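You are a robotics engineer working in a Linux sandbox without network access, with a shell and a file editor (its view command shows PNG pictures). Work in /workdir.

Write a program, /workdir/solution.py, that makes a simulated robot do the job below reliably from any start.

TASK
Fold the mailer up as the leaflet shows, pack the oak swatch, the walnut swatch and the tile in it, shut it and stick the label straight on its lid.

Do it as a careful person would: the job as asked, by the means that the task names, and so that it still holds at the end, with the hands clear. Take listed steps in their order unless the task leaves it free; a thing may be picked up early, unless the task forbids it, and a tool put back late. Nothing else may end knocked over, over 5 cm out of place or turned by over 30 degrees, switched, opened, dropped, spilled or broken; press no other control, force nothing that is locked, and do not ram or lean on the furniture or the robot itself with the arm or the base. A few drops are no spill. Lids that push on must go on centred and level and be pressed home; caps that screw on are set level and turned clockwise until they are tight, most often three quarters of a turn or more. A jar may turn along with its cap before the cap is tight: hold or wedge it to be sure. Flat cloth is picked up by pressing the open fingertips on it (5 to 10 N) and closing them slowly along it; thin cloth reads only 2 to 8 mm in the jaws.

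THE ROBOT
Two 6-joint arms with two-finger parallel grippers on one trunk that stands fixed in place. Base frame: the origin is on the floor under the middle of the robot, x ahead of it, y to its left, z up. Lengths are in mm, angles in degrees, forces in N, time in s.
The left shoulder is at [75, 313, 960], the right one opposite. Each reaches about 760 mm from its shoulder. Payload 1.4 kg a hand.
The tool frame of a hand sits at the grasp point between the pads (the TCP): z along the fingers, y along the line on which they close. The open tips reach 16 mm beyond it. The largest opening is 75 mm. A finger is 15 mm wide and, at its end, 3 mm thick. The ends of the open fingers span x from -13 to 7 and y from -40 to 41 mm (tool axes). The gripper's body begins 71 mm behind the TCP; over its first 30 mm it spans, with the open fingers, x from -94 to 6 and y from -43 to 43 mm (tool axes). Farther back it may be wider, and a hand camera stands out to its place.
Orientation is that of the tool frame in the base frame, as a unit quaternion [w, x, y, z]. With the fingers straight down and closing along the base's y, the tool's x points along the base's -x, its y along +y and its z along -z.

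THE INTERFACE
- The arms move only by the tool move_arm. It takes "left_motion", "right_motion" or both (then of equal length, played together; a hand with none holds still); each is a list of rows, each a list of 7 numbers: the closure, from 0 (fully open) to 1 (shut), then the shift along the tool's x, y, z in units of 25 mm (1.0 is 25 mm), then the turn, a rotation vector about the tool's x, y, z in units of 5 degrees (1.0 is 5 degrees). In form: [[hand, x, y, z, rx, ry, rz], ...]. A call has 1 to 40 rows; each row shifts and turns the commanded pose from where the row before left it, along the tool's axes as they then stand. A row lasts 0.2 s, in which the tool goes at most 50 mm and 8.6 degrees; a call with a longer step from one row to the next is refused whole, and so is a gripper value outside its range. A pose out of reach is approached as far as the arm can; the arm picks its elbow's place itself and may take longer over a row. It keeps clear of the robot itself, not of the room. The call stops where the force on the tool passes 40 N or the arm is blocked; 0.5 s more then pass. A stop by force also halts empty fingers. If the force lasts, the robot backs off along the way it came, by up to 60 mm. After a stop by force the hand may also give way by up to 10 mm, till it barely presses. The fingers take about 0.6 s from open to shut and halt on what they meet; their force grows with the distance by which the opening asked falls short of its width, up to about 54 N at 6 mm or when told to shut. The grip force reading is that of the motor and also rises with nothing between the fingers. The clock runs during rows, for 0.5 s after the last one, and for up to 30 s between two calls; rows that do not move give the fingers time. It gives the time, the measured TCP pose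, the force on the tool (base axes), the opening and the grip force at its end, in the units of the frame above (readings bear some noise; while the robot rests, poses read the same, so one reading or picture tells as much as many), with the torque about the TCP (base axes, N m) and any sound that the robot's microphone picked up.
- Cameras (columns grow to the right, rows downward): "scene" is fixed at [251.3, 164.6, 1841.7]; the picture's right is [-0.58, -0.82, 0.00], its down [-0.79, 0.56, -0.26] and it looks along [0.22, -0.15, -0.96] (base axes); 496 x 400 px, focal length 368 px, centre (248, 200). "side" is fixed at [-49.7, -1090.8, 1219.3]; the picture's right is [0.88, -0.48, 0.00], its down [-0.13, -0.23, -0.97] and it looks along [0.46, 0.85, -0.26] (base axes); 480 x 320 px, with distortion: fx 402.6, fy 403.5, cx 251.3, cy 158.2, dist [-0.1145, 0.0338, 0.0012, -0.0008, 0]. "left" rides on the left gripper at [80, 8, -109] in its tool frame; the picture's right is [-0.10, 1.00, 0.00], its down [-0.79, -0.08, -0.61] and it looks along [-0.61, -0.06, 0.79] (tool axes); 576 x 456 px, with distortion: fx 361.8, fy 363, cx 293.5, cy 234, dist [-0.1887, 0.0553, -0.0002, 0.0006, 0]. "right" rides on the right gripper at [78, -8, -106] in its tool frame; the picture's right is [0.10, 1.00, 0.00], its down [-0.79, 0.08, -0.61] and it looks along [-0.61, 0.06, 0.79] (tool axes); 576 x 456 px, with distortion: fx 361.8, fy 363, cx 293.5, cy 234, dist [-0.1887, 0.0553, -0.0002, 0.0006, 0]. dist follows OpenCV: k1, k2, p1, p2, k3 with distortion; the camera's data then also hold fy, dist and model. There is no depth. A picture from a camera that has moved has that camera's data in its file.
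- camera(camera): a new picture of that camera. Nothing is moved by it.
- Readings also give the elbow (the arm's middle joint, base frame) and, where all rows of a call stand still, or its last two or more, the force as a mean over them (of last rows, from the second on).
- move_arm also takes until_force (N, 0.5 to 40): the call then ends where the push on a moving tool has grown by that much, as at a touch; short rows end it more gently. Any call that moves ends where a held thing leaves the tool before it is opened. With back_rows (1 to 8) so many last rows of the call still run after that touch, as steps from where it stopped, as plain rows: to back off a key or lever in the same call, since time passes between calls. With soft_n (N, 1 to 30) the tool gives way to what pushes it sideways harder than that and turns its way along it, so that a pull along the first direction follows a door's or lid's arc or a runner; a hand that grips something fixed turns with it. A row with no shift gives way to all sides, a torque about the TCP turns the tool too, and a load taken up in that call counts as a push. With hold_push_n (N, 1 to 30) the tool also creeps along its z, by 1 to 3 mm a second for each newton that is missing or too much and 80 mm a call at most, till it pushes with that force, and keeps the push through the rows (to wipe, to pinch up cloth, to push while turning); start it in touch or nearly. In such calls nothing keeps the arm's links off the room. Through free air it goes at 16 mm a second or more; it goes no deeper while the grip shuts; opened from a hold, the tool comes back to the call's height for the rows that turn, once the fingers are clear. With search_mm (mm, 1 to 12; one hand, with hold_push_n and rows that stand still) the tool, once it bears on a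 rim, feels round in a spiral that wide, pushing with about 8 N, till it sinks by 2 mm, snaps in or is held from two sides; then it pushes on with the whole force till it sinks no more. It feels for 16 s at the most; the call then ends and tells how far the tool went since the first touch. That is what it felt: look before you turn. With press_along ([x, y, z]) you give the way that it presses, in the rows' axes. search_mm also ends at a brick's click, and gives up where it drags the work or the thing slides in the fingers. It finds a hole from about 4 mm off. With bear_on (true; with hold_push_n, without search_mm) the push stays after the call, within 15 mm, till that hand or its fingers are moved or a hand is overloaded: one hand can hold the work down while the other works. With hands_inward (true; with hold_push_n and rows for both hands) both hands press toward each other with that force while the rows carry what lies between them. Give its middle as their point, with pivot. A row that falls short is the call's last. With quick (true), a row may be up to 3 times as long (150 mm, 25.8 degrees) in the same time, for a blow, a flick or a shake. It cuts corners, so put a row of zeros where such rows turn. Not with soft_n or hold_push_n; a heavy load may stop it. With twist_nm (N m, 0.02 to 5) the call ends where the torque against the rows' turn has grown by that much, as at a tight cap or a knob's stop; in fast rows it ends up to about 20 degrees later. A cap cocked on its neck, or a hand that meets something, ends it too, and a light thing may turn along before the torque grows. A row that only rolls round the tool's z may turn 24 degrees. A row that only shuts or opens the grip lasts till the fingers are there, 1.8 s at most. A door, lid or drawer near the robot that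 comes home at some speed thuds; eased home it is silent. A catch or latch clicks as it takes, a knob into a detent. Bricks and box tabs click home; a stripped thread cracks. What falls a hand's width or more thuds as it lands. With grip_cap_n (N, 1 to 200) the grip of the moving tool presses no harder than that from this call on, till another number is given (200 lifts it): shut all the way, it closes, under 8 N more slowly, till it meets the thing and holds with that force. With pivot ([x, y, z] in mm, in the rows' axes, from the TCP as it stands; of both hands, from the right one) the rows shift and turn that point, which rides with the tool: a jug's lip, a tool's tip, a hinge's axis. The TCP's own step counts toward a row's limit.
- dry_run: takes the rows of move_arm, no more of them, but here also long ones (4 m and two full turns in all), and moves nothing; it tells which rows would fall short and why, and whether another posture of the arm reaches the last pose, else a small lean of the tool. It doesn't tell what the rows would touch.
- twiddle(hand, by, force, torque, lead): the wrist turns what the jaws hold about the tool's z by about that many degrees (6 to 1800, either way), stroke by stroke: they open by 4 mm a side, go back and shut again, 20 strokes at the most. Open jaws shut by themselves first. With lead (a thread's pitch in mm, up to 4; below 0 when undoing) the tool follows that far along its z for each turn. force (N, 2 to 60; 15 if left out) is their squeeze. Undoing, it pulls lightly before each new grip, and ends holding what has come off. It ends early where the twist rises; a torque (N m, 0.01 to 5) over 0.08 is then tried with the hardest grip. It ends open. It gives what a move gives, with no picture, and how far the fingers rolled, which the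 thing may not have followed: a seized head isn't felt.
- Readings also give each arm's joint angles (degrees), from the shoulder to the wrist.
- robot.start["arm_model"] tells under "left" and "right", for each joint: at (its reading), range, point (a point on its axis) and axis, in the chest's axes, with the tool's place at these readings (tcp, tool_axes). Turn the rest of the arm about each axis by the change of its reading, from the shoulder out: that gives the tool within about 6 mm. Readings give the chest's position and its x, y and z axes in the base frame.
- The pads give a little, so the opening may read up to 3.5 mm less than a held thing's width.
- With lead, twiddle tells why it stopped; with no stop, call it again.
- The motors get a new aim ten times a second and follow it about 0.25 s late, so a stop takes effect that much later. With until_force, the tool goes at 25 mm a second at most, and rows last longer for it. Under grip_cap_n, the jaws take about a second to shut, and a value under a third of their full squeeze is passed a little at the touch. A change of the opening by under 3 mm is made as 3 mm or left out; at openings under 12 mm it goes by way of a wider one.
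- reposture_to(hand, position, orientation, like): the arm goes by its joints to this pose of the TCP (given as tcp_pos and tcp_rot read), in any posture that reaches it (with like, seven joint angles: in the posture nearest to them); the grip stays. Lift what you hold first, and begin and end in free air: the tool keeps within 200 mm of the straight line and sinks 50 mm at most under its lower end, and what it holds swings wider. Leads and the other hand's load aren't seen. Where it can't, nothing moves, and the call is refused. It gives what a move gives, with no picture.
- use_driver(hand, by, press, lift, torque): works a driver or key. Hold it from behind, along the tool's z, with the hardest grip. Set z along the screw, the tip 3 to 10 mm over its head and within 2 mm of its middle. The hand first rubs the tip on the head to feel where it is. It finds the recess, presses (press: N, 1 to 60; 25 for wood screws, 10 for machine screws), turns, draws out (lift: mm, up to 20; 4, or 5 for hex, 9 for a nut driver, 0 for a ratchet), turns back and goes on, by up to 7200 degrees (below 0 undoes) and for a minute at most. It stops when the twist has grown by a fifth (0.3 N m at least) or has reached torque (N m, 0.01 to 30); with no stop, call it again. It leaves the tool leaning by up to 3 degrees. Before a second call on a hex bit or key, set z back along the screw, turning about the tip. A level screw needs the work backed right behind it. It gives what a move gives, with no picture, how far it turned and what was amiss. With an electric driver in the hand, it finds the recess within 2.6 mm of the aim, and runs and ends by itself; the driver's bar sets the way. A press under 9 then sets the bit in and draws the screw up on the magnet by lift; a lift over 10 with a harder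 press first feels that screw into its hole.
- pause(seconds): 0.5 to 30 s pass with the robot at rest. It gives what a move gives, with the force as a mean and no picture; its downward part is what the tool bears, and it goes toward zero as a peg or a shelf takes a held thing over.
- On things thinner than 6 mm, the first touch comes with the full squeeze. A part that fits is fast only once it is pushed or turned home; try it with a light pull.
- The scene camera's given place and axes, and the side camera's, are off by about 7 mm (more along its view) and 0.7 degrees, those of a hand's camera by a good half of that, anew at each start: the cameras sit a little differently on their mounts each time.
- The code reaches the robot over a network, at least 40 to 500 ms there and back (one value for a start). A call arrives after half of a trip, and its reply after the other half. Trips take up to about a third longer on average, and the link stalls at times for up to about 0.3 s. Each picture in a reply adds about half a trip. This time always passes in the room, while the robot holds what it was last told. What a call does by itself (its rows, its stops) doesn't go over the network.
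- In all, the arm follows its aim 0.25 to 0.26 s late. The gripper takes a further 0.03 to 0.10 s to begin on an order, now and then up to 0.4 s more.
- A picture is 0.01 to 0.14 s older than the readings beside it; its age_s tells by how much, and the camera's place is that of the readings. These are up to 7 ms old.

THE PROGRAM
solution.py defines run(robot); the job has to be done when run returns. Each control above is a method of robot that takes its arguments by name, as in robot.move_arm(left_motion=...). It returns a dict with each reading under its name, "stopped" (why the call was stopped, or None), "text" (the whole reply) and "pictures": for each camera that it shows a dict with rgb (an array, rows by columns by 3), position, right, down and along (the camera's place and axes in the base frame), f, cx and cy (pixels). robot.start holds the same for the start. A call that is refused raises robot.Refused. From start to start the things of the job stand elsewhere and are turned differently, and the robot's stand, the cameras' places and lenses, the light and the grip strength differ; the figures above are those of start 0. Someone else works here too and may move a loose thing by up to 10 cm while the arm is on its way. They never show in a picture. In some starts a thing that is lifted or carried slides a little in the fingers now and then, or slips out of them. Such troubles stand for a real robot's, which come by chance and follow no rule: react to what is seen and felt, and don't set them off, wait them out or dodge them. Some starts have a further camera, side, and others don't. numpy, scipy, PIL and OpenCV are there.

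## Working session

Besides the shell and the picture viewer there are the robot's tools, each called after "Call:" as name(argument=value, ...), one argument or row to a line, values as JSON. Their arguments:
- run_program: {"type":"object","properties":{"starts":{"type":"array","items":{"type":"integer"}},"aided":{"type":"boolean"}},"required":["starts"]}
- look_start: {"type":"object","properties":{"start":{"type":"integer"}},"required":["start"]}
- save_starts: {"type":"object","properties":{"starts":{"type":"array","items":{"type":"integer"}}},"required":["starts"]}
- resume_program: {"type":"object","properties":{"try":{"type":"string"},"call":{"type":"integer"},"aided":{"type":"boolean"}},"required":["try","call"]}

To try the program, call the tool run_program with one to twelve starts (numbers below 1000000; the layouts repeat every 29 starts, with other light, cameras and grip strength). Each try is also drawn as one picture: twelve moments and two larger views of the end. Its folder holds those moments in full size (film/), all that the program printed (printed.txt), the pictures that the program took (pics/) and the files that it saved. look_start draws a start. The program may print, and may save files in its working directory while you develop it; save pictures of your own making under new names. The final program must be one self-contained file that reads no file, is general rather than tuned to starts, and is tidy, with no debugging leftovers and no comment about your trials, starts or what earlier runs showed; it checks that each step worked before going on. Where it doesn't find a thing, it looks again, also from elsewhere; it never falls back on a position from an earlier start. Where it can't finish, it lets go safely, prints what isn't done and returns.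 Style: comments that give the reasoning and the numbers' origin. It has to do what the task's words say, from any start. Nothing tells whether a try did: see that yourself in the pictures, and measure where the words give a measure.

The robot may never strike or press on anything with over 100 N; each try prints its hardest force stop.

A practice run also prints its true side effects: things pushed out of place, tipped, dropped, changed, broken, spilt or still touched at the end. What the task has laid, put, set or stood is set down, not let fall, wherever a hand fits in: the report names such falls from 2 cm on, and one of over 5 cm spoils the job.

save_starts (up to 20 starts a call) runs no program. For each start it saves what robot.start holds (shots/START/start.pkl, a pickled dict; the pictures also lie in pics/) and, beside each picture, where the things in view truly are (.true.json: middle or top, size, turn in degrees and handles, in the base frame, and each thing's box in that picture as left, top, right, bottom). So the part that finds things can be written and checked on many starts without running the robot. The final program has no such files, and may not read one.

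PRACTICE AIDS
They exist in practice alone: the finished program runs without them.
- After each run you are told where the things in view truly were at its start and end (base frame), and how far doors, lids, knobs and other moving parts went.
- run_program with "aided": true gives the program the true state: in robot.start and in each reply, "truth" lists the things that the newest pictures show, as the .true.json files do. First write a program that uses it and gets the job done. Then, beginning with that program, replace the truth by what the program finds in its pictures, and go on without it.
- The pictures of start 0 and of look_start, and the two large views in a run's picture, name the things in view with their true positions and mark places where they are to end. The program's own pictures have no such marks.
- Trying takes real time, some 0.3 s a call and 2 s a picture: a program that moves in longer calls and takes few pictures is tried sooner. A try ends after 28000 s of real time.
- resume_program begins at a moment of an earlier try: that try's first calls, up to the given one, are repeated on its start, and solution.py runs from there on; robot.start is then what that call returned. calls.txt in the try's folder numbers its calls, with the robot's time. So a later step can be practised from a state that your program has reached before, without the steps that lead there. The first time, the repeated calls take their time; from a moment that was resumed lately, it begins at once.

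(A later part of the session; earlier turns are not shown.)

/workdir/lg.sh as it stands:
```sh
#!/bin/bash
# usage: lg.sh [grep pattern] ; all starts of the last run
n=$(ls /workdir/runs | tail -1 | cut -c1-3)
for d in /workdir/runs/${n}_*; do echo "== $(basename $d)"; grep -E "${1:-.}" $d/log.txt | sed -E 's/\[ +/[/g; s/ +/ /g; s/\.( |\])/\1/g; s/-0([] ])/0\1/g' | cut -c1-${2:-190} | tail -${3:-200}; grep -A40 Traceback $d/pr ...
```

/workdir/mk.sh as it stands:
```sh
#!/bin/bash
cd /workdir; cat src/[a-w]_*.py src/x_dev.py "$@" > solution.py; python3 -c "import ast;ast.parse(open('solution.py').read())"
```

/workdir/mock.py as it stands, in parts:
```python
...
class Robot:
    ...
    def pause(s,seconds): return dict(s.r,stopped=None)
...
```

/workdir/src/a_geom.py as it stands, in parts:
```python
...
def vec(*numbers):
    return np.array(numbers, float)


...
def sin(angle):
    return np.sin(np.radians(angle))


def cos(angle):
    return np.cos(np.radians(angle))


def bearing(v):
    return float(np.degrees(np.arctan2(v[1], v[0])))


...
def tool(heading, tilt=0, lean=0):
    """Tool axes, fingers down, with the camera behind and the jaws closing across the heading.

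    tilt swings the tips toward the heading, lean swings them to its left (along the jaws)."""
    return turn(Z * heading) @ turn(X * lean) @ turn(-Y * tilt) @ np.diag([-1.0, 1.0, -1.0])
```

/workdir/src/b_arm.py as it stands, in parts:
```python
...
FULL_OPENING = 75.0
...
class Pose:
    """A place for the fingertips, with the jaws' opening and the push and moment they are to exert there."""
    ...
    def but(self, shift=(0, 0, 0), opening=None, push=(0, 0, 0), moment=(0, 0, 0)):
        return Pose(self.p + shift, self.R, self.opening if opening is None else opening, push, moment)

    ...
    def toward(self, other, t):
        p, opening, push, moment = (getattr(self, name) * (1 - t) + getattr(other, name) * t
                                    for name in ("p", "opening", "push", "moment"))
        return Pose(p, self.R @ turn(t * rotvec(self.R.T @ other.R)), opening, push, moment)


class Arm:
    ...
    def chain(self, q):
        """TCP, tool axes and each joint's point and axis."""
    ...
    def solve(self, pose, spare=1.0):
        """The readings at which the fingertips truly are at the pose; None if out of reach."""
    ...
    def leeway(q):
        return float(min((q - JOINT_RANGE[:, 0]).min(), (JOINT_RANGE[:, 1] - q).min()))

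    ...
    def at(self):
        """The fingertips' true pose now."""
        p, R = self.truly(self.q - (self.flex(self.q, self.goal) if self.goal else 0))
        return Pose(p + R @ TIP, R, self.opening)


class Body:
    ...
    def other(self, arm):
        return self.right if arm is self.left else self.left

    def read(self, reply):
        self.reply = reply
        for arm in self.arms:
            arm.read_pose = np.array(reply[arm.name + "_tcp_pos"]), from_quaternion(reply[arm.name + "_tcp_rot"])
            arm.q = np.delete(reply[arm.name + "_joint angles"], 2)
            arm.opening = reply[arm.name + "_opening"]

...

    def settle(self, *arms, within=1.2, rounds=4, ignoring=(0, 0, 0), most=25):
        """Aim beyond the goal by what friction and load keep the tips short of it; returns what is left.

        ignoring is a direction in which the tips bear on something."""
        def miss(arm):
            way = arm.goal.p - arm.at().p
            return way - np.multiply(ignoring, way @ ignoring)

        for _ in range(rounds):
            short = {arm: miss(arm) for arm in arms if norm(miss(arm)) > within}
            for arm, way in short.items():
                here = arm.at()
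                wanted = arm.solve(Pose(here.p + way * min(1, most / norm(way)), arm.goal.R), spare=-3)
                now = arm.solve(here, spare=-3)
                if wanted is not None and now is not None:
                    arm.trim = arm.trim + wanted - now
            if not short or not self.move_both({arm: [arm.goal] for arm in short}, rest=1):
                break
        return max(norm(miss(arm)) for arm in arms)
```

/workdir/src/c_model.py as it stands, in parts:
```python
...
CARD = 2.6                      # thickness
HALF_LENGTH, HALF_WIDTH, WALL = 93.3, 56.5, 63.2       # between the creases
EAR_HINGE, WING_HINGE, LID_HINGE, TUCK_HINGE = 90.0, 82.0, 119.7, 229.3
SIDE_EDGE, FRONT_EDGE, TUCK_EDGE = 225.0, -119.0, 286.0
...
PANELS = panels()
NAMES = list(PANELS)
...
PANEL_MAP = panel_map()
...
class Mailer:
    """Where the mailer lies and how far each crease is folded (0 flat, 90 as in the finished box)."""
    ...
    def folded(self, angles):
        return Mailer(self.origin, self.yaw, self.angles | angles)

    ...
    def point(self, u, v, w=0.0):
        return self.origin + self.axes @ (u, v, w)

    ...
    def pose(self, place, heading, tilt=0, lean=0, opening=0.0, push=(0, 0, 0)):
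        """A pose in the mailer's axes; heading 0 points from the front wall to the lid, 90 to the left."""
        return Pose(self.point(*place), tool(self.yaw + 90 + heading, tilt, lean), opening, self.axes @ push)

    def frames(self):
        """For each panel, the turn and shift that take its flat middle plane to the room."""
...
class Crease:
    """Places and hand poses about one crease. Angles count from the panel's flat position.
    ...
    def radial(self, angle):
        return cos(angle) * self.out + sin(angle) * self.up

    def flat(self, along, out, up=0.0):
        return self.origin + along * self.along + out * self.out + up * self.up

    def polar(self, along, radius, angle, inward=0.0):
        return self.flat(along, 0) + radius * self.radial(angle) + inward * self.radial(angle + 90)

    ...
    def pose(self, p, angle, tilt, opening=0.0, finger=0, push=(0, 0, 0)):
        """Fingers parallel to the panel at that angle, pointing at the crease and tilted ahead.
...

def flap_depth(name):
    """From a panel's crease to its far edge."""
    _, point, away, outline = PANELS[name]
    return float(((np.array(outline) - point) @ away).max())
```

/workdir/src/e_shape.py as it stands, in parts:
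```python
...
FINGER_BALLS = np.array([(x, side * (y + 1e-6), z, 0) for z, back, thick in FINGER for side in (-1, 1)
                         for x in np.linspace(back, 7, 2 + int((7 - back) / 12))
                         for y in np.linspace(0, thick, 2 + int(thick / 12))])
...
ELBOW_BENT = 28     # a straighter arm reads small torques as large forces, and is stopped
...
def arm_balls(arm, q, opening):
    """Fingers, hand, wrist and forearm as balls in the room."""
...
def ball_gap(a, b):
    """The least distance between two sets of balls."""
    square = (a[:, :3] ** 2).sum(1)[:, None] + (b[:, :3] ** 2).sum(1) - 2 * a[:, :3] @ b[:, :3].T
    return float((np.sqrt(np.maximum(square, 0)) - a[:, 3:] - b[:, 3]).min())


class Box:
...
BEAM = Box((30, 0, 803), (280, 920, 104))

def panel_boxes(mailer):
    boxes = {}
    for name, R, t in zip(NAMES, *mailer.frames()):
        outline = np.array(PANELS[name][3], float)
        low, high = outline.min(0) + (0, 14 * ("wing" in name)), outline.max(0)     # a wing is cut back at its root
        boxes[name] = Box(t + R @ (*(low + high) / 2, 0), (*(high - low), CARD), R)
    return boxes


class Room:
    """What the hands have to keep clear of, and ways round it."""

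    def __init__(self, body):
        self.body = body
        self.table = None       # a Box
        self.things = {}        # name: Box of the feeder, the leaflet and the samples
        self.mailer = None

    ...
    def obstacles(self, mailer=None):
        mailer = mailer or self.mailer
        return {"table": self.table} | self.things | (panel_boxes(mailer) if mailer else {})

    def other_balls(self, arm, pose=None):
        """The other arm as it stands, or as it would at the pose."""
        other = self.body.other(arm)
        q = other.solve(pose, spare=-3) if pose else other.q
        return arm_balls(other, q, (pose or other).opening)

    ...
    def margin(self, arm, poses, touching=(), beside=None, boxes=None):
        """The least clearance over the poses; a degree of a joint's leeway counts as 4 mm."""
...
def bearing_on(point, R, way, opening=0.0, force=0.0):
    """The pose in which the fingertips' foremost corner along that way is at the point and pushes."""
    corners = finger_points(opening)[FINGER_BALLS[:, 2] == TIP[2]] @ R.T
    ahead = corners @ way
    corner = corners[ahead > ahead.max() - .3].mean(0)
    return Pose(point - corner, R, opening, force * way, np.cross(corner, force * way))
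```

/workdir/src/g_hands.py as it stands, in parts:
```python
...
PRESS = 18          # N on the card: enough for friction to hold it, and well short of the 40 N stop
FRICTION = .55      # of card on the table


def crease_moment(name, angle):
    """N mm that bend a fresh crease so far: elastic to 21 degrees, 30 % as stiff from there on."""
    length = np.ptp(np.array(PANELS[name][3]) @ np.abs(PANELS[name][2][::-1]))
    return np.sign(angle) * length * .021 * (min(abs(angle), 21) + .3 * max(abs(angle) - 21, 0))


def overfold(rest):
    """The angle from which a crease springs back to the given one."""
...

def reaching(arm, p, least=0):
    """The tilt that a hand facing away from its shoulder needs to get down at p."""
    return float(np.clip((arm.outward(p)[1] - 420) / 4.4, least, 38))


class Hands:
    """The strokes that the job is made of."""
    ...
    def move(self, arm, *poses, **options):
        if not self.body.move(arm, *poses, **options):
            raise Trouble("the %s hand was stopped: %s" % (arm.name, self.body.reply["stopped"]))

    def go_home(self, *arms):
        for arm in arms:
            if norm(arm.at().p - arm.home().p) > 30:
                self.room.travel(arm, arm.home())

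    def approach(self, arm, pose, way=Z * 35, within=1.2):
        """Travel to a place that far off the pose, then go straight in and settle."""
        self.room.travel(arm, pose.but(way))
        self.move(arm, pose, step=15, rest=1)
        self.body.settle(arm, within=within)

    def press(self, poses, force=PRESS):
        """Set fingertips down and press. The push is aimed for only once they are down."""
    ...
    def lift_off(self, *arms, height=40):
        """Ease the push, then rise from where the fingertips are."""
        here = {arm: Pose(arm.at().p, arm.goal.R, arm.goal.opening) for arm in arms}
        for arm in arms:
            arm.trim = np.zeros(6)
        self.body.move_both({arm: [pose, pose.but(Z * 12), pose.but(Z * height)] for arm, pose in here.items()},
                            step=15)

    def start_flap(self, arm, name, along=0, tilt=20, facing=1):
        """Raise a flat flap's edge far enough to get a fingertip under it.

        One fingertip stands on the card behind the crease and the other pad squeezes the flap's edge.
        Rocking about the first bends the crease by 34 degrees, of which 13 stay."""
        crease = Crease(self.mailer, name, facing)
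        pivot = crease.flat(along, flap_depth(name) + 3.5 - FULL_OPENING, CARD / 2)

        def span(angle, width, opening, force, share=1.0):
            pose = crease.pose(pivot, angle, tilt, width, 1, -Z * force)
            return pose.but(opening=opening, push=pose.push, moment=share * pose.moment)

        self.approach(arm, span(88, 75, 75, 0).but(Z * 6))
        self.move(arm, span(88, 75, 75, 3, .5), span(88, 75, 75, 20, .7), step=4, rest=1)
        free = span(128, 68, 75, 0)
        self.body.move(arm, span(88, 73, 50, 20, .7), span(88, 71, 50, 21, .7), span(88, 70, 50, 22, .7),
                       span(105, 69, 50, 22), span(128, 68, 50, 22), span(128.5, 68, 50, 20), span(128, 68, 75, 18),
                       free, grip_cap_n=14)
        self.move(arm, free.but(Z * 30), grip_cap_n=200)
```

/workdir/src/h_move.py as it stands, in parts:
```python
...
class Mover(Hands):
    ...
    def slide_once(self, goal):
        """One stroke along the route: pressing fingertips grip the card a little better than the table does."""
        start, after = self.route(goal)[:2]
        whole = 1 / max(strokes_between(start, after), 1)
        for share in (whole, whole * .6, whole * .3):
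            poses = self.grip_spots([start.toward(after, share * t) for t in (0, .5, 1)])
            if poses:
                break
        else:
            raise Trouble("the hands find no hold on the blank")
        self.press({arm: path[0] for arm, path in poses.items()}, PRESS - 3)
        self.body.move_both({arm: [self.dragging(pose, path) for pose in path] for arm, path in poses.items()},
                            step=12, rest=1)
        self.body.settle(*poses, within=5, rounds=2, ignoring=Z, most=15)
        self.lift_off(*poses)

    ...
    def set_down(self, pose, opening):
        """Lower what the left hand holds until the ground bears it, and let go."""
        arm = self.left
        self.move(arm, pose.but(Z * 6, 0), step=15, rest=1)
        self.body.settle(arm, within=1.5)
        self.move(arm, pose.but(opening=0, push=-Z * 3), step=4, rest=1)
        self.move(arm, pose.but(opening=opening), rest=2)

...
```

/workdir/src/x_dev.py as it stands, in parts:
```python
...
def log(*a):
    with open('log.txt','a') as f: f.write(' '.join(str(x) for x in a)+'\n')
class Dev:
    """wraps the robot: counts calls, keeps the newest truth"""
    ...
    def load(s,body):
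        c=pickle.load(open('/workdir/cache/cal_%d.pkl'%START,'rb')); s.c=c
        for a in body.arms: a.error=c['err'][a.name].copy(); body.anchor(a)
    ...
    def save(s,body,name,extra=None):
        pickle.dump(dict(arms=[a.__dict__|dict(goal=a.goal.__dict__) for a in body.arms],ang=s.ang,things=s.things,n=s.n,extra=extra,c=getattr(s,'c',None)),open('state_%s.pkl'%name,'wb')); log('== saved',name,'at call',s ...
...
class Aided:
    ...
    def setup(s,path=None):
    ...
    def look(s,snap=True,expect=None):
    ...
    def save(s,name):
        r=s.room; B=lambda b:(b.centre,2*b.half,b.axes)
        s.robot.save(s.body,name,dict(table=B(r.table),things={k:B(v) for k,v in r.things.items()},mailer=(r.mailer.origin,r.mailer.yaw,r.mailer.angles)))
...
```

Call:
resume_program(
  try="036_start0",
  call=80,
  aided=true,
)

```text
start 0: the program ran to its end; ended at 366 s after 42 calls; force stops 0; side effects: none; picture: runs/037_start0/film.png
truly, at the start (base frame, mm): mailer middle [438.0, -3.0, 741.0], turned -88.0 degrees; oak swatch middle [640.0, 194.0, 748.0], turned 129.0 degrees; mailer inside top [442.0, -2.0, 743.0], turned -88.0 degrees; walnut swatch middle [683.0, 360.0, 748.0], turned 10.0 degrees; tile middle [446.0, 298.0, 748.0], turned 61.0 degrees; label middle [642.0, -330.0, 815.0], turned -105.0 degrees; mailer front wall middle [350.0, -5.0, 741.0], turned to -0.0 degrees (shut 90.0, open 0.0); mailer right front ear middle [355.0, -120.0, 741.0], turned to -0.0 degrees (shut 90.0, open 0.0); mailer left front ear middle [348.0, 110.0, 741.0], turned to -0.0 degrees (shut 90.0, open 0.0); mailer right outer wall middle [442.0, -127.0, 741.0], turned to -0.0 degrees (shut 90.0, open 0.0); mailer right wall top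 middle [443.0, -162.0, 741.0], turned to 0.0 degrees (shut 90.0, open 0.0); mailer right inner wall middle [444.0, -197.0, 741.0], turned to 0.0 degrees (shut 90.0, open 0.0); mailer left outer wall middle [434.0, 122.0, 741.0], turned to -0.0 degrees (shut 90.0, open 0.0); mailer back wall middle [526.0, 0.0, 741.0], turned to -0.0 degrees (shut 90.0, open 0.0); mailer right back ear middle [528.0, -115.0, 741.0], turned to 0.0 degrees (shut 90.0, open 0.0); mailer left wall top middle [433.0, 157.0, 741.0], turned to 0.0 degrees (shut 90.0, open 0.0)
truly, at the end (base frame, mm): mailer middle [414.0, 34.0, 741.0], turned -4.0 degrees; oak swatch middle [585.0, 346.0, 748.0], turned -175.0 degrees; mailer inside top [414.0, 38.0, 743.0], turned -4.0 degrees; walnut swatch middle [683.0, 360.0, 748.0], turned 10.0 degrees; tile middle [512.0, 419.0, 748.0], turned 13.0 degrees; label middle [642.0, -330.0, 815.0], turned -105.0 degrees; mailer front wall middle [410.0, -27.0, 772.0], turned to 80.4 degrees (shut 90.0, open 0.0); mailer back wall middle [420.0, 122.0, 742.0], turned to 0.1 degrees (shut 90.0, open 0.0); mailer right front ear middle [524.0, -35.0, 771.0], turned to -1.4 degrees (shut 90.0, open 0.0); mailer left back ear middle [305.0, 128.0, 742.0], turned to 0.4 degrees (shut 90.0, open 0.0); mailer left outer wall middle [289.0, 42.0, 741.0], turned to -0.3 degrees (shut 90.0, open 0.0); mailer left front ear middle [295.0, -20.0, 771.0], turned to -1.4 degrees (shut 90.0, open 0.0); mailer lid middle [425.0, 208.0, 742.0], turned to -0.1 degrees (shut 90.0, open 0.0); mailer right back ear middle [534.0, 113.0, 742.0], turned to 0.2 degrees (shut 90.0, open 0.0); mailer left wall top middle [254.0, 45.0, 741.0], turned to 0.4 degrees (shut 90.0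, open 0.0); mailer right outer wall middle [539.0, 26.0, 742.0], turned to 0.0 degrees (shut 90.0, open 0.0)
truly, parts that move: mailer front wall turns from 90 (shut) to 0 (open) degrees: -0 at the start, -0 to 135.3 on the way, 80.4 at the end; mailer right front ear turns from 90 (shut) to 0 (open) degrees: -0 at the start, -1.7 to 0.3 on the way, -1.4 at the end; mailer left front ear turns from 90 (shut) to 0 (open) degrees: -0 at the start, -1.7 to 0.1 on the way, -1.4 at the end; mailer right outer wall turns from 90 (shut) to 0 (open) degrees: -0 at the start, -0 to -0 on the way, 0 at the end; mailer right wall top turns from 90 (shut) to 0 (open) degrees: 0 at the start, 0 to 0.3 on the way, 0.2 at the end; mailer right inner wall turns from 90 (shut) to 0 (open) degrees: 0 at the start, 0 to 0 on the way, -0 at the end; mailer left outer wall turns from 90 (shut) to 0 (open) degrees: -0 at the start, -0.3 to -0 on the way, -0.3 at the end; mailer back wall turns from 90 (shut) to 0 (open) degrees: -0 at the start, -0.1 to 0.1 on the way, 0.1 at the end
```

```bash
cd /workdir && ./lg.sh 'run|---|look' 130 | cut -d'|' -f1
```

```text
== 037_start0
#91 run r [35 -90 20] e[3 -3 4] F[-1 -3 2] o45 F=16 
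--- to 120 hold 0 t 139.4
#92 run r [34 -29 50] e[3 1 7] F[0 -4 2] o20 F=112 
#93 run r [31 -65 45] e[0 2 2] F[1 0 0] o40 F=56 
--- to 120 hold 0 t 145.4
#94 run r [29 -25 50] e[-2 6 6] F[-1 -4 2] o21 F=117 
#95 run r [31 -64 45] e[-1 3 1] F[1 1 -1] o40 F=60 
--- to 120 hold 3 t 150.5
#96 run r [30 -25 51] e[-1 6 7] F[-2 -4 3] o21 F=117 
#98 run r [32 -64 45] e[0 3 2] F[1 1 0] o40 F=67 
--- to 120 hold 8 t 159.1
#99 run r [33 -23 54] e[1 7 10] F[-2 -3 2] o20 F=118 
#101 run r [32 -64 46] e[1 3 3] F[2 2 0] o40 F=70 
--- to 120 hold 20 t 172.7
#102 run r [32 -23 53] e[1 8 10] F[-1 -3 2] o21 F=118 
#104 run r [30 -66 45] e[-1 1 2] F[1 0 0] o40 F=70 
--- to 120 hold 30 t 198.3
#105 run r [32 -23 55] e[0 8 11] F[-2 -4 2] o20 F=118 
#107 run r [31 -64 47] e[-1 3 4] F[1 2 0] o40 F=70 
--- to 120 hold 60 t 233.9
#108 run r [31 -21 54] e[-1 9 10] F[0 -3 2] o20 F=120 
#111 run r [31 -65 46] e[0 3 3] F[1 0 0] o40 F=72 
--- to 138 hold 0 t 300.1
#112 run r [32 -11 47] e[1 9 11] F[0 -2 3] o21 F=133 
#113 run r [32 -64 46] e[1 4 3] F[0 1 0] o40 F=74 
--- to 138 hold 15 t 305.3
#114 run r [33 -9 48] e[1 11 12] F[-1 -2 2] o20 F=134 
#116 run r [32 -65 46] e[1 2 2] F[0 1 -1] o40 F=80 
--- to 138 hold 30 t 326.1
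#117 run r [32 -9 47] e[0 12 11] F[-1 -3 4] o20 F=135 RFe=-1 LFe=-1 
#119 run r [30 -64 45] e[-1 3 2] F[1 1 -1] o40 F=80 RFe=-1 LFe=-1 
#120 run r [29 -66 88] e[-3 1 0] F[0 1 -1] o40 F=80 RFe=-1 LFe=-1 
look F=80 RFe=-1 LFe=-1 
00:50
```

```bash
cd /workdir && python3 - <<'EOF'
import re
s=open('src/g_hands.py').read()
a=s.index('def crease_moment'); b=s.index('def reaching')
s=s[:a]+'''def crease_moment(name, angle):
    """N mm that hold a crease at that angle: all of the first 12 degrees is spring, and 40 % of the rest."""
    length = np.ptp(np.array(PANELS[name][3]) @ np.abs(PANELS[name][2][::-1]))
    return np.sign(angle) * length * .02 * min(abs(angle), 7 + .4 * abs(angle))


'''+s[b:]
s=s.replace("FRICTION = .55      # of card on the table\n","FRICTION = .55      # of card on the table\nKEPT = .595         # the share of a bend that a crease keeps ...\nCREEP = 7           # ... once it has been held for so many seconds\n")
s=s.replace('''    def go_home(self''','''    def dwell(self, seconds=CREEP):
        self.body.read(self.robot.pause(seconds=seconds))

    def go_home(self''')
open('src/g_hands.py','w').write(s)
EOF
cat > e22.py <<'EOF'
class J(Aided,Folder): pass
def run(robot):
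    j=J(Dev(robot)); j.setup('036_start0/state_fs.pkl'); L,R=j.body.arms; room=j.room; self=j
    mailer, arm = self.mailer, self.right
    crease = Crease(mailer, "front")
    def finger(angle, force=0.0, radius=42):
        opening = np.interp(angle, (40, 90), (45, 20))
        return crease.pose(crease.polar(25, radius, angle, -CARD / 2), 60, 20, opening, -1, force * crease.radial(angle + 90))
    self.press({self.left: bearing_on(mailer.point(0, 26, CARD), tool(mailer.yaw, 20, -35), -Z)})
    self.approach(arm, crease.pose(crease.flat(25, 74, 2), 60, 20, 45, -1), Z * 25)
    self.move(arm, finger(3,radius=48), step=6)
    to=141
    self.move(arm, *[finger(angle, crease_moment("front", angle) / 55) for angle in np.linspace(15, to, 12)], step=8, rest=1)
    self.body.settle(arm); j.dwell(); arm.trim=np.zeros(6)
    self.move(arm, *[finger(angle) for angle in np.linspace(to - 10, 60, 6)], finger(60).but(Z*55), step=12,rest=2)
    ins=lambda a: crease.pose(crease.polar(25,48,a,CARD/2+3),80,20,0)
    self.move(arm, ins(100).but(Z*40),ins(100))
    for a,h in ((78,0),(78,7),(70,0),(70,7),(60,0),(60,7),(45,0),(45,7)):
        log('---',a,h)
        self.move(arm,ins(a),step=8,rest=1)
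        if h: j.dwell(h)
        self.move(arm,ins(100),step=8,rest=2)
    self.move(arm, ins(100).but(Z * 45), step=12)
    self.lift_off(self.left); j.look()
EOF
./mk.sh e22.py && python3 mock.py runs/036_start0/state_fs.pkl | grep -E '!!|Error|Trouble' | head
```

```text
(no output)
```

Call:
resume_program(
  try="036_start0",
  call=80,
  aided=true,
)

```text
start 0: the program ran to its end; ended at 223 s after 42 calls; force stops 0; side effects: none; picture: runs/038_start0/film.png
truly, at the start (base frame, mm): mailer middle [438.0, -3.0, 741.0], turned -88.0 degrees; oak swatch middle [640.0, 194.0, 748.0], turned 129.0 degrees; mailer inside top [442.0, -2.0, 743.0], turned -88.0 degrees; walnut swatch middle [683.0, 360.0, 748.0], turned 10.0 degrees; tile middle [446.0, 298.0, 748.0], turned 61.0 degrees; label middle [642.0, -330.0, 815.0], turned -105.0 degrees; mailer front wall middle [350.0, -5.0, 741.0], turned to -0.0 degrees (shut 90.0, open 0.0); mailer right front ear middle [355.0, -120.0, 741.0], turned to -0.0 degrees (shut 90.0, open 0.0); mailer left front ear middle [348.0, 110.0, 741.0], turned to -0.0 degrees (shut 90.0, open 0.0); mailer right outer wall middle [442.0, -127.0, 741.0], turned to -0.0 degrees (shut 90.0, open 0.0); mailer right wall top middle [443.0, -162.0, 741.0], turned to 0.0 degrees (shut 90.0, open 0.0); mailer right inner wall middle [444.0, -197.0, 741.0], turned to 0.0 degrees (shut 90.0, open 0.0); mailer left outer wall middle [434.0, 122.0, 741.0], turned to -0.0 degrees (shut 90.0, open 0.0); mailer back wall middle [526.0, 0.0, 741.0], turned to -0.0 degrees (shut 90.0, open 0.0); mailer right back ear middle [528.0, -115.0, 741.0], turned to 0.0 degrees (shut 90.0, open 0.0); mailer left wall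 top middle [433.0, 157.0, 741.0], turned to 0.0 degrees (shut 90.0, open 0.0)
truly, at the end (base frame, mm): mailer middle [413.0, 34.0, 742.0], turned -4.0 degrees; oak swatch middle [585.0, 346.0, 748.0], turned -175.0 degrees; mailer inside top [413.0, 38.0, 743.0], turned -4.0 degrees; walnut swatch middle [683.0, 360.0, 748.0], turned 10.0 degrees; tile middle [512.0, 419.0, 748.0], turned 13.0 degrees; label middle [642.0, -330.0, 815.0], turned -105.0 degrees; mailer back wall middle [419.0, 122.0, 742.0], turned to 0.0 degrees (shut 90.0, open 0.0); mailer front wall middle [408.0, -35.0, 770.0], turned to 64.7 degrees (shut 90.0, open 0.0); mailer right front ear middle [522.0, -44.0, 769.0], turned to -1.1 degrees (shut 90.0, open 0.0); mailer left back ear middle [304.0, 129.0, 742.0], turned to 0.5 degrees (shut 90.0, open 0.0); mailer left outer wall middle [288.0, 43.0, 741.0], turned to -0.2 degrees (shut 90.0, open 0.0); mailer left front ear middle [293.0, -27.0, 769.0], turned to -1.1 degrees (shut 90.0, open 0.0); mailer right outer wall middle [537.0, 25.0, 742.0], turned to 0.0 degrees (shut 90.0, open 0.0); mailer lid middle [425.0, 208.0, 742.0], turned to -0.0 degrees (shut 90.0, open 0.0); mailer right back ear middle [534.0, 112.0, 742.0], turned to 0.3 degrees (shut 90.0, open 0.0); mailer left wall top middle [253.0, 46.0, 741.0], turned to 0.4 degrees (shut 90.0, open 0.0)
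truly, parts that move: mailer front wall turns from 90 (shut) to 0 (open) degrees: -0 at the start, -0 to 136.4 on the way, 64.7 at the end; mailer right front ear turns from 90 (shut) to 0 (open) degrees: -0 at the start, -3.5 to 0.3 on the way, -1.1 at the end; mailer left front ear turns from 90 (shut) to 0 (open) degrees: -0 at the start, -3.5 to 0.1 on the way, -1.1 at the end; mailer right outer wall turns from 90 (shut) to 0 (open) degrees: -0 at the start, -0 to -0 on the way, 0 at the end; mailer right wall top turns from 90 (shut) to 0 (open) degrees: 0 at the start, 0 to 0.3 on the way, 0.3 at the end; mailer right inner wall turns from 90 (shut) to 0 (open) degrees: 0 at the start, 0 to 0 on the way, 0 at the end; mailer left outer wall turns from 90 (shut) to 0 (open) degrees: -0 at the start, -0.2 to -0 on the way, -0.2 at the end; mailer back wall turns from 90 (shut) to 0 (open) degrees: -0 at the start, -0 to 0.1 on the way, 0 at the end
```

```bash
cd /workdir && ./lg.sh 'run|---|look|settled' 130 | cut -d'|' -f1
```

```text
== 038_start0
#83 settled l [6 26 11] e[-1 1 -1] F[0 0 0] o0 F=17 
#90 settled r [33 -111 18] e[1 1 2] F[0 0 0] o45 F=17 
#91 run r [35 -90 20] e[3 -3 4] F[-1 -2 2] o45 F=16 
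#92 run r [35 -16 43] e[4 1 7] F[1 -1 3] o20 F=131 
#96 settled r [34 -14 39] e[3 3 3] F[1 -2 6] o20 F=136 RFe=-3 LFe=-3 
#98 run r [35 -65 96] e[3 -1 -6] F[-1 1 -1] o35 F=81 RFe=-1 LFe=-1 
#99 run r [38 -44 51] e[7 0 1] F[0 0 2] o0 F=81 RFe=-1 LFe=-1 
--- 78 0
#100 run r [36 -62 47] e[4 1 -5] F[1 0 0] o0 F=76 RFe=-1 LFe=-1 
#101 run r [37 -45 49] e[5 0 -1] F[-1 -1 0] o0 F=76 RFe=-1 LFe=-1 
--- 78 7
#102 run r [36 -62 46] e[5 0 -5] F[2 2 0] o0 F=74 RFe=-1 LFe=-1 
#104 run r [38 -45 49] e[6 -1 -2] F[-1 -1 1] o0 F=74 RFe=-1 LFe=-1 
--- 70 0
#105 run r [37 -68 45] e[5 2 -5] F[1 1 -1] o0 F=70 RFe=-1 LFe=-1 
#106 run r [37 -44 49] e[6 0 -1] F[-2 -2 0] o0 F=70 RFe=-1 LFe=-1 
--- 70 7
#107 run r [37 -68 46] e[5 2 -4] F[2 1 -1] o0 F=70 RFe=-1 LFe=-1 
#109 run r [38 -45 50] e[6 -1 -1] F[-1 -1 0] o0 F=70 RFe=-1 LFe=-1 
--- 60 0
#110 run r [37 -72 44] e[5 5 -4] F[1 3 1] o0 F=65 RFe=-1 LFe=-1 
#111 run r [38 -45 50] e[7 -1 0] F[-1 -2 1] o0 F=65 RFe=-1 LFe=-1 
--- 60 7
#112 run r [38 -73 43] e[6 4 -4] F[2 2 0] o0 F=63 RFe=-1 LFe=-1 
#114 run r [38 -45 49] e[7 -1 -1] F[-1 -2 0] o0 F=65 RFe=-1 LFe=-1 
--- 45 0
#115 run r [38 -79 39] e[6 8 -1] F[2 3 1] o0 F=54 RFe=-1 LFe=-1 
#116 run r [38 -44 49] e[7 0 -1] F[-1 -1 0] o0 F=65 RFe=-1 LFe=-1 
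--- 45 7
#117 run r [38 -79 39] e[7 9 -2] F[0 2 0] o0 F=54 RFe=-1 LFe=-1 
#119 run r [37 -45 49] e[5 0 -1] F[-1 -2 0] o0 F=65 RFe=-1 LFe=-1 
#120 run r [34 -46 88] e[3 -2 -7] F[0 1 -1] o0 F=65 RFe=-1 LFe=-1 
look F=65 RFe=-1 LFe=-1 
00:53
```

```bash
cd /workdir && cat off.py mock.py && cat > t.py <<'EOF'
from off import *
EOF
```

```text
import glob,pickle,json,time,os
exec(''.join(open(f).read() for f in sorted(glob.glob('/workdir/src/[a-w]_*.py'))))
np.set_printoptions(precision=1,suppress=True,linewidth=200)
"""offline dry run of solution.py: perfect arms, nothing moves. usage: mock.py [state.pkl|start]"""
import sys,os,pickle,runpy,copy,traceback,numpy as np,json
from scipy.spatial.transform import Rotation as Rot
arg=sys.argv[1] if len(sys.argv)>1 else '0'
n=int(arg) if arg.isdigit() else 0
d='/tmp/mock_start%d'%n; os.makedirs(d,exist_ok=True); os.chdir(d)
if os.path.exists('log.txt'): os.remove('log.txt')
G=runpy.run_path('/workdir/solution.py')
class Refused(Exception): pass
class Robot:
    Refused=Refused
    def __init__(s):
        s.start=pickle.load(open('/workdir/shots/%d/start.pkl'%(n%29),'rb'))
        if arg.isdigit(): s.start['truth']=json.load(open('/workdir/shots/%d/pics/000_scene.true.json'%(n%29)))['things']
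        s.r={k:v for k,v in s.start.items() if k not in('truth',)}; s.arms={k:G['Arm'](k) for k in('left','right')}
        s.pose={k:(np.array(s.r[k+'_tcp_pos']),G['from_quaternion'](s.r[k+'_tcp_rot'])) for k in s.arms}; s.t=0
        if not arg.isdigit():
            for a in pickle.load(open('/workdir/'+arg,'rb'))['arms']: s.pose[a['name']]=a['aim']; s.put(a['name'],a['opening'])
            s.start=dict(s.r)
    def put(s,k,op):
        p,R=s.pose[k]; q=s.arms[k].joints(p,R); s.r[k+'_tcp_pos']=p; s.r[k+'_tcp_rot']=np.roll(Rot.from_matrix(R).as_quat(),1); s.r[k+'_joint angles']=np.insert(q,2,0); s.r[k+'_opening']=op
    def move_arm(s,left_motion=None,right_motion=None,**o):
        for k,m in(('left',left_motion),('right',right_motion)):
            if not m: continue
            p,R=s.pose[k]
            for r in m:
                r=np.array(r); assert np.linalg.norm(r[1:4])*25<=50 and np.linalg.norm(r[4:])*5<=8.6
                p=p+R@r[1:4]*25; R=R@G['turn'](r[4:]*5)
            s.pose[k]=p,R; s.put(k,75*(1-r[0]))
            if s.arms[k].leeway(np.delete(s.r[k+'_joint angles'],2))<0: print('aim beyond limits',k,np.round(s.r[k+'_joint angles']))
        s.t+=.2*len(left_motion or right_motion)+.7; s.r['t']=s.t
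        return dict(s.r,stopped=None)
    def camera(s,camera): return dict(s.r,stopped=None)
    def pause(s,seconds): return dict(s.r,stopped=None)
g=G['run'].__globals__
g['Body'].settle=lambda *a,**k:0
g['Dev'].snap=lambda *a,**k:None
g['Mover'].take_sample=lambda j,name,pose:(j.approach(j.left,pose,g['Z']*28),True)[1]
r=Robot()
try: G['run'](r); print('mock ok, t=%.0f'%r.t)
except Exception: print(''.join(l for l in traceback.format_exc().splitlines(True)[3:] if not set(l)<=set(' ~^\n'))[-700:]); os.system('tail -2 log.txt')
os.system('grep -A1 "!!" log.txt | grep -v ^-- | cut -c1-100')
```

```bash
cd /workdir && cat >> off.py <<'EOF'
class FakeRobot:
    def __init__(s,n=0): s.start=pickle.load(open('/workdir/shots/%d/start.pkl'%n,'rb'))
def world(F=(425,70,-90),angles=None,edge=353):
    j=Hands(FakeRobot()); r=j.room; r.table=Box((edge+350,-15,720),(700,1300,40)); r.things={'leaflet':Box((edge+600,0,900),(300,520,320))}
    r.mailer=Mailer((F[0],F[1],740),F[2],angles or {'front':88,'back':82,'lid':-42,'tuck':5})
    return j
def put(arm,pose):
    arm.q=arm.solve(pose,-5); arm.opening=pose.opening; arm.goal=pose; arm.aim=arm.chain(arm.q)[:2]
EOF
cat > t.py <<'EOF'
from off import *
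for F in ((425,70,-90),(425,0,-90)):
 j=world(F); M=j.mailer; room=j.room
 for side,arm in (('right',j.right),('left',j.left)):
  s=-arm.side; o=j.body.other(arm); put(o,M.pose((-50*s,-56.5,40),-90*s,33))
  for wall,t in (('front',-1),('back',1)):
    out=[]
    for flip in (0,180):
      for tilt in (-30,-15,0,15,30,45):
        ms=[]
        for a in (0,30,60,90,120,146):
            d=vec(s*cos(a),-t*sin(a),0); h=bearing(d)-90+flip
            p=vec(s*90,t*56.5,44)+33*d
            name=side+' '+wall+' ear'
            boxes=room.obstacles(M.folded({name:a,wall:90})); del boxes[name]
            ms.append(room.margin(arm,[M.pose(p,h,tilt,0,30 if a==0 else 3)],boxes=boxes))
        if min(ms)>-5: out.append('%d/%d %s'%(flip,tilt,np.round(ms)))
    print(F[1],side,wall,*out,sep=' | ')
EOF
python3 t.py
```

```text
70 | right | front
70 | right | back
70 | left | front
70 | left | back
0 | right | front
0 | right | back
0 | left | front
0 | left | back
```

```bash
cd /workdir && sed -i 's/if min(ms)>-5:/if sum(m>-5 for m in ms)>=3:/; s/sep=. | ./sep="\\n   "/; s/((425,70,-90),(425,0,-90))/((425,70,-90),)/' t.py && python3 t.py
```

```text
70
   right
   front
   0/-15 [  1.  26.  -1. -inf -inf -inf]
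   0/0 [-inf  25.  25.  25.   9. -13.]
   0/15 [-inf  -8.  19.  18.   7. -11.]
   0/30 [-inf   2.  11.  11.   5.  -0.]
   0/45 [-inf -22.   2.   2.  -0.  -0.]
   180/0 [ 16.   8.   7. -inf -inf -inf]
   180/15 [ 22.  17.  17. -inf -inf -inf]
70
   right
   back
   180/15 [ -1.   3.   1.   9. -11. -28.]
   180/30 [ -1.  12.  23.  23.  -2. -19.]
   180/45 [ -1.  17.  26.  26.  -3. -inf]
70
   left
   front
   0/-15 [ 30.  26.  -1.  -1.  -1. -15.]
   0/0 [ 27.  25.  25.  25.   9. -13.]
   0/15 [-14.  -8.  19.  18.   7. -11.]
   0/30 [-inf   2.  11.  11.   5.  -0.]
   0/45 [-inf  -8.   2.   2.  -0.  -0.]
70
   left
   back
   180/15 [ -1.   3.   1.   9. -11. -28.]
   180/30 [ -1.  12.  23.  23.  -2. -19.]
   180/45 [ -1.  17.  26.  26.  -4. -25.]
```

```bash
cd /workdir && python3 - <<'EOF'
s=open('src/e_shape.py').read()
a=s.index('def panel_boxes'); b=s.index('class Room')
s=s[:a]+'''class Sheet:
    """One of the mailer's panels where it stands."""

    BEYOND = [cv2.distanceTransform((PANEL_MAP != i).astype(np.uint8), cv2.DIST_L2, 5) for i in range(len(NAMES))]

    def __init__(self, index, axes, shift):
        self.beyond, self.axes, self.shift = self.BEYOND[index], axes, shift

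    def gap(self, balls):
        u, v, w = ((balls[:, :3] - self.shift) @ self.axes + (240.5, 130.5, 0)).T
        column, row = np.clip(u, 0, 479), np.clip(v, 0, 439)
        aside = self.beyond[row.astype(int), column.astype(int)] + np.hypot(u - column, v - row)
        return float((np.hypot(aside, w) - CARD / 2 - balls[:, 3]).min())


def sheets(mailer):
    return {name: Sheet(i, R, t) for i, (name, R, t) in enumerate(zip(NAMES, *mailer.frames()))}


'''+s[b:]
s=s.replace('panel_boxes(mailer)','sheets(mailer)')
s=s.replace('''                         for x in np.linspace(back, 7, 2 + int((7 - back) / 12))''','''                         for x in np.linspace(back, 7, 2 + int((7 - back) / 12))''')
open('src/e_shape.py','w').write(s)
EOF
cat >> off.py <<'EOF'
def why(room,arm,pose,boxes,beside=None):
    q=arm.solve(pose,0)
    if q is None: return 'X'
    B=arm_balls(arm,q,pose.opening)
    d={k:b.gap(B) for k,b in boxes.items()}|{'other':ball_gap(B,room.other_balls(arm,beside)),'lee':4*arm.leeway(q),'elbow':q[2]-ELBOW_BENT,'beam':BEAM.gap(B[:-6])+15}
    k=min(d,key=d.get); return '%.0f%s'%(d[k],'' if d[k]>12 else ':'+k.replace('right ','').replace('left ',''))
EOF
cat > t.py <<'EOF'
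from off import *
j=world(); M=j.mailer; room=j.room
for side,arm in (('right',j.right),('left',j.left)):
 s=-arm.side; o=j.body.other(arm)
 for hn,h in (('pinch',M.pose((-66*s,-56.5,42),-90*s,42)),('chain',M.pose((-130*s,0,6),-70*s,25))):
  put(o,h)
  for wall,t,flip,tilts in (('front',-1,0,(0,15,30)),('back',1,180,(20,30,40))):
      for tilt in tilts:
        ms=[]
        for a in (0,25,60,90,120,148):
            d=vec(s*cos(a),-t*sin(a),0); h=bearing(d)-90+flip
            p=vec(s*90,t*56.5,44)+34*d
            name=side+' '+wall+' ear'
            boxes=room.obstacles(M.folded({name:a,wall:90})); del boxes[name]
            ms.append(why(room,arm,M.pose(p,h,tilt,0,30 if a==0 else 3),boxes))
        print(side,hn,wall,tilt,*ms)
EOF
python3 t.py
```

```text
right pinch front 0 X 27 26 26 18 6:other
right pinch front 15 X 20 20 19 12:front 2:front
right pinch front 30 X 11:front 11:front 11:front 6:front -0:front
right pinch back 20 -1:wing 7:wing 10:wing 20 11:lid -16:other
right pinch back 30 -1:wing 12:wing 23 24 16 -15:other
right pinch back 40 -1:wing 16 27 27 20 X
right chain front 0 X 27 26 26 18 7:front
right chain front 15 X 20 20 19 12:front 2:front
right chain front 30 X 11:front 11:front 11:front 6:front -0:front
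right chain back 20 -1:wing 7:wing 10:wing 20 11:lid -0:other
right chain back 30 -1:wing 12:wing 23 24 16 -15:other
right chain back 40 -1:wing 16 27 27 20 X
left pinch front 0 30 27 26 26 18 6:other
left pinch front 15 21 20 20 19 12:front 2:front
left pinch front 30 X 11:front 11:front 11:front 6:front -0:front
left pinch back 20 -1:wing 7:wing 10:wing 20 11:lid -16:other
left pinch back 30 -1:wing 12:wing 23 24 16 -15:other
left pinch back 40 -1:wing 16 27 27 20 -14:other
left chain front 0 30 27 26 26 18 7:front
left chain front 15 25 20 20 19 12:front 2:front
left chain front 30 X 11:front 11:front 11:front 6:front -0:front
left chain back 20 -1:wing 7:wing 10:wing 20 11:lid -0:other
left chain back 30 -1:wing 12:wing 23 24 16 -15:other
left chain back 40 -1:wing 16 27 27 20 2:other
```

```bash
cd /workdir && python3 - <<'EOF'
s=open('src/b_arm.py').read()
a=s.index('    def settle(')
s=s[:a]+'''    def settle(self, *arms, within=1.2, rounds=4, only=np.eye(3), most=25):
        """Aim beyond the goal by what friction and load keep the tips short of it; returns what is left.

        Tips that bear on something are only corrected along the given directions."""
        def miss(arm):
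            return np.transpose(only) @ (only @ (arm.goal.p - arm.at().p))

'''+s[s.index('        for _ in range(rounds):',a):]
open('src/b_arm.py','w').write(s)
s=open('src/h_move.py').read()
s=s.replace('ignoring=Z','only=(X, Y)')
open('src/h_move.py','w').write(s)
s=open('src/g_hands.py').read()
s=s.replace('''along, flap_depth(name) + 3.5 - FULL_OPENING''','''along, flap_depth(name) + 4.5 - FULL_OPENING''')
open('src/g_hands.py','w').write(s)
s=open('src/c_model.py').read()
a=s.index('def flap_depth')
s=s[:a]+'''def flap_depth(name):
    """From a panel's crease to its far edge, without the inner walls' tabs."""
    _, point, away, outline = PANELS[name]
    return float(((np.array(outline) - point) @ away).max()) - 2 * ("inner" in name)
'''
open('src/c_model.py','w').write(s)
EOF
cat > src/i_fold.py <<'EOF'

# ---------------------------------------------------------------- folding


class Folder(Mover):
    """The leaflet's steps 2 to 5."""

    def fold_front(self, to):
        """With the blank sideways: the left hand holds the floor, a right finger pushes the wall over."""
        mailer, arm = self.mailer, self.right
        crease = Crease(mailer, "front")

        def finger(angle, effort=0.0, radius=42):
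            opening = np.interp(angle, (40, 90), (45, 20))
            return crease.pose(crease.polar(25, radius, angle, -CARD / 2), 60, 20, opening, -1,
                               effort * crease_moment("front", angle) / radius * crease.radial(angle + 90))

        self.press({self.left: bearing_on(mailer.point(0, 26, CARD), tool(mailer.yaw, 20, -35), -Z)})
        self.approach(arm, crease.pose(crease.flat(25, 74, 2), 60, 20, 45, -1), Z * 25)
        self.move(arm, finger(3, radius=48), step=6)
        self.move(arm, *[finger(angle, .8) for angle in np.linspace(15, to, 12)], step=8, rest=1)
        self.body.settle(arm, only=[crease.radial(to + 90)], within=.8)
        self.dwell()
        arm.trim = np.zeros(6)
        self.move(arm, *[finger(angle) for angle in np.linspace(to - 10, 60, 6)], finger(60).but(Z * 55), step=12)
        self.lift_off(self.left)

    def fold_back(self, to):
        """The left hand grips lid and tuck flap as one and drives the back wall over, the lid leaning back."""
        mailer, arm = self.mailer, self.left
        crease = Crease(mailer, "back")
        edge, grip = TUCK_EDGE - HALF_WIDTH, TUCK_HINGE - LID_HINGE - 13

        def lower_finger(radius, angle, slope):
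            return crease.pose(crease.polar(0, radius, angle), slope, 20, 40, -1)

        def holding(back, lid, opening=0.0, effort=1.0):
            """back is the wall's angle, lid the lid's over the table."""
            hinge = crease.polar(0, WALL, back)
            pose = crease.pose(hinge + grip * crease.radial(lid), lid, 20, opening)
            moment = effort * crease_moment("lid", lid - back)
            push = (effort * crease_moment("back", back) - moment) / WALL * crease.radial(back + 90)
            return pose.but(push=push, moment=np.cross(hinge - pose.p, push) + moment * crease.axis)

        self.press({self.right: mailer.pose((0, -50, CARD + 2.4), -90, 20, 0, 44)})
        self.approach(arm, lower_finger(edge + 12, .6, 42), Z * 25)
        self.move(arm, lower_finger(edge - 16, .1, 42), step=6)
        self.move(arm, lower_finger(edge - 19, 14, 40), lower_finger(edge - 22, 28, 37), step=12)
        self.move(arm, holding(35, 35, 40, 0), step=12, rest=1)
        self.body.settle(arm, within=1.5)
        self.move(arm, holding(35, 35, 0, 0), rest=3)
        self.move(arm, *[holding(back, min(back, 60)) for back in np.linspace(40, to, 12)], step=10, rest=1)
        self.body.settle(arm, only=[crease.radial(to + 90)])
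        self.dwell()
        arm.trim = np.zeros(6)
        self.move(arm, *[holding(back, 60 - (to - back) / 3, 0, (back - 90) / (to - 90))
                         for back in np.linspace(to - 5, 90, 6)], step=10, rest=1)
        free = arm.goal.but(opening=40)
        self.move(arm, free, free.back(90), step=20)
        self.lift_off(self.right, height=80)

    def wall_grip(self, arm, mailer, opening=0.0):
        """Jaws on the upright front wall, at the arm's own end of it and leaning away from the other end."""
        return mailer.pose((-50 * arm.side, -HALF_WIDTH, 40), -90 * arm.side, 33, 0, opening)

    def grip_wall(self, arm):
        pose = self.wall_grip(arm, self.mailer, 40)
        self.approach(arm, pose.but(self.mailer.axes @ (0, -6, 0)), Z * 45, within=2)
        self.move(arm, pose, pose.but(opening=0), rest=2, step=6)

    def let_go(self, arm, opening=30, way=Z * 50):
        """Ease all push where the hand stands, open and withdraw."""
        here = Pose(arm.at().p, arm.goal.R, arm.goal.opening)
        arm.trim = np.zeros(6)
        self.move(arm, here, here.but(opening=opening), rest=1, step=8)
        self.move(arm, here.but(way, opening), step=15)

    def carry(self, goal):
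        """The left hand takes the mailer by its front wall to the goal, a little above the table."""
        arm, start = self.left, self.mailer
        self.grip_wall(arm)
        way = [self.wall_grip(arm, start.toward(goal, t)).but(Z * 22) for t in np.linspace(0, 1, 8)]
        self.move(arm, *way, step=12)
        self.room.mailer = start.toward(goal, 1)
        self.set_down(self.wall_grip(arm, self.mailer), 0)
        self.let_go(arm)

    def fold_ear(self, arm, wall, to):
        """Pinch the ear from above and turn the hand about its crease. The grip keeps the wall upright, too."""
        mailer, s = self.mailer, -arm.side
        t, flip, tilt = (-1, 0, 5) if wall == "front" else (1, 180, 33)

        def holding(angle, opening=0.0, effort=0.0):
            along = vec(s * cos(angle), -t * sin(angle), 0)
            pose = mailer.pose(vec(s * EAR_HINGE, t * HALF_WIDTH, 44) + 35 * along, bearing(along) - 90 + flip, tilt,
                               0, opening)
            return pose.but(moment=-s * t * Z * effort * crease_moment("left back ear", angle))

        start = holding(20, 34)
        start = start.but(mailer.axes @ (0, t * 19, 0))
        self.approach(arm, start, -start.R[:, 2] * 45, within=2)
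        self.move(arm, holding(20, 34), holding(20), step=6, rest=2)
        self.move(arm, *[holding(angle, 0, 1) for angle in np.linspace(30, to, 12)], step=8, rest=1)
        self.body.settle(arm, within=1.5, rounds=2)
        self.dwell()
        self.move(arm, *[holding(angle) for angle in np.linspace(to - 10, 90, 5)], step=8, rest=1)
        self.let_go(arm, 24, -arm.goal.R[:, 2] * 45)
EOF
cat > e23.py <<'EOF'
class J(Aided,Folder): pass
def run(robot):
    j=J(Dev(robot)); j.setup('036_start0/state_fs.pkl'); L,R=j.body.arms; room=j.room
    j.fold_front(143); j.go_home(R,L); j.look(expect=j.mailer.folded({'front':85})); j.save('front')
    j.start_flap(L,'tuck'); j.look(expect=j.mailer.folded({'tuck':13})); j.fold_back(146); room.mailer=j.mailer.folded({'back':82,'lid':-45}); j.go_home(L,R); j.look(); j.save('back')
    j.carry(Mailer((425,70,j.mailer.origin[2]),-90)); j.go_home(L); j.look(); j.save('carried')
    for arm in (R,L):
        o=j.body.other(arm); j.press({o:bearing_on(j.mailer.point(190*arm.side,0,CARD),tool(j.mailer.yaw+90,10),-Z)},12)
        for wall in ('front','back'):
            j.fold_ear(arm,wall,148); room.mailer=j.mailer.folded({arm.name+' '+wall+' ear':88})
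        j.lift_off(o); j.go_home(arm,o); j.look(); j.save('ears_'+arm.name)
EOF
./mk.sh e23.py && python3 mock.py runs/036_start0/state_fs.pkl
```

```text
!! leeway 3.0 right
#138 fold_ear r [60. 38. 44.] e[0. 0. 0.] F[-0.  1.  0.] o0 F~17 | 413 35 742 y-4 t0
mock ok, t=194
```

Call:
resume_program(
  try="036_start0",
  call=80,
  aided=true,
)

```text
start 0: the program ran to its end; ended at 412 s after 140 calls; force stops 0; side effects: none; picture: runs/039_start0/film.png
truly, at the start (base frame, mm): mailer middle [438.0, -3.0, 741.0], turned -88.0 degrees; oak swatch middle [640.0, 194.0, 748.0], turned 129.0 degrees; mailer inside top [442.0, -2.0, 743.0], turned -88.0 degrees; walnut swatch middle [683.0, 360.0, 748.0], turned 10.0 degrees; tile middle [446.0, 298.0, 748.0], turned 61.0 degrees; label middle [642.0, -330.0, 815.0], turned -105.0 degrees; mailer front wall middle [350.0, -5.0, 741.0], turned to -0.0 degrees (shut 90.0, open 0.0); mailer right front ear middle [355.0, -120.0, 741.0], turned to -0.0 degrees (shut 90.0, open 0.0); mailer left front ear middle [348.0, 110.0, 741.0], turned to -0.0 degrees (shut 90.0, open 0.0); mailer right outer wall middle [442.0, -127.0, 741.0], turned to -0.0 degrees (shut 90.0, open 0.0); mailer right wall top middle [443.0, -162.0, 741.0], turned to 0.0 degrees (shut 90.0, open 0.0); mailer right inner wall middle [444.0, -197.0, 741.0], turned to 0.0 degrees (shut 90.0, open 0.0); mailer left outer wall middle [434.0, 122.0, 741.0], turned to -0.0 degrees (shut 90.0, open 0.0); mailer back wall middle [526.0, 0.0, 741.0], turned to -0.0 degrees (shut 90.0, open 0.0); mailer right back ear middle [528.0, -115.0, 741.0], turned to 0.0 degrees (shut 90.0, open 0.0); mailer left wall top middle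 [433.0, 157.0, 741.0], turned to 0.0 degrees (shut 90.0, open 0.0)
truly, at the end (base frame, mm): mailer middle [412.0, 77.0, 742.0], turned -89.0 degrees; oak swatch middle [585.0, 346.0, 748.0], turned -175.0 degrees; mailer inside top [416.0, 78.0, 743.0], turned -89.0 degrees; walnut swatch middle [683.0, 360.0, 748.0], turned 10.0 degrees; tile middle [512.0, 419.0, 748.0], turned 13.0 degrees; label middle [642.0, -330.0, 815.0], turned -105.0 degrees; mailer left inner wall middle [407.0, 271.0, 742.0], turned to 0.0 degrees (shut 90.0, open 0.0); mailer left wall top middle [408.0, 237.0, 742.0], turned to -0.0 degrees (shut 90.0, open 0.0); mailer left front ear middle [374.0, 167.0, 775.0], turned to 88.3 degrees (shut 90.0, open 0.0); mailer left outer wall middle [409.0, 202.0, 742.0], turned to 0.3 degrees (shut 90.0, open 0.0); mailer left back ear middle [481.0, 194.0, 768.0], turned to -8.5 degrees (shut 90.0, open 0.0); mailer right inner wall middle [417.0, -117.0, 741.0], turned to 0.3 degrees (shut 90.0, open 0.0); mailer left lid wing middle [541.0, 186.0, 821.0], turned to 0.4 degrees (shut 90.0, open 0.0); mailer front wall middle [351.0, 76.0, 772.0], turned to 82.0 degrees (shut 90.0, open 0.0); mailer right wall top middle [416.0, -82.0, 742.0], turned to -0.3 degrees (shut 90.0, open 0.0); mailer right outer wall middle [415.0, -48.0, 742.0], turned to 0.0 degrees (shut 90.0, open 0.0)
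truly, parts that move: mailer front wall turns from 90 (shut) to 0 (open) degrees: -0 at the start, -0 to 138.1 on the way, 82 at the end; mailer right front ear turns from 90 (shut) to 0 (open) degrees: -0 at the start, -6.5 to 148.5 on the way, 88.2 at the end; mailer left front ear turns from 90 (shut) to 0 (open) degrees: -0 at the start, -6.5 to 148.5 on the way, 88.3 at the end; mailer right outer wall turns from 90 (shut) to 0 (open) degrees: -0 at the start, -3.4 to 1.3 on the way, 0 at the end; mailer right wall top turns from 90 (shut) to 0 (open) degrees: 0 at the start, -0.3 to 1 on the way, -0.3 at the end; mailer right inner wall turns from 90 (shut) to 0 (open) degrees: 0 at the start, 0 to 1.8 on the way, 0.3 at the end; mailer left outer wall turns from 90 (shut) to 0 (open) degrees: -0 at the start, -4.9 to 0.6 on the way, 0.3 at the end; mailer back wall turns from 90 (shut) to 0 (open) degrees: -0 at the start, -0 to 143.7 on the way, 66.6 at the end
```

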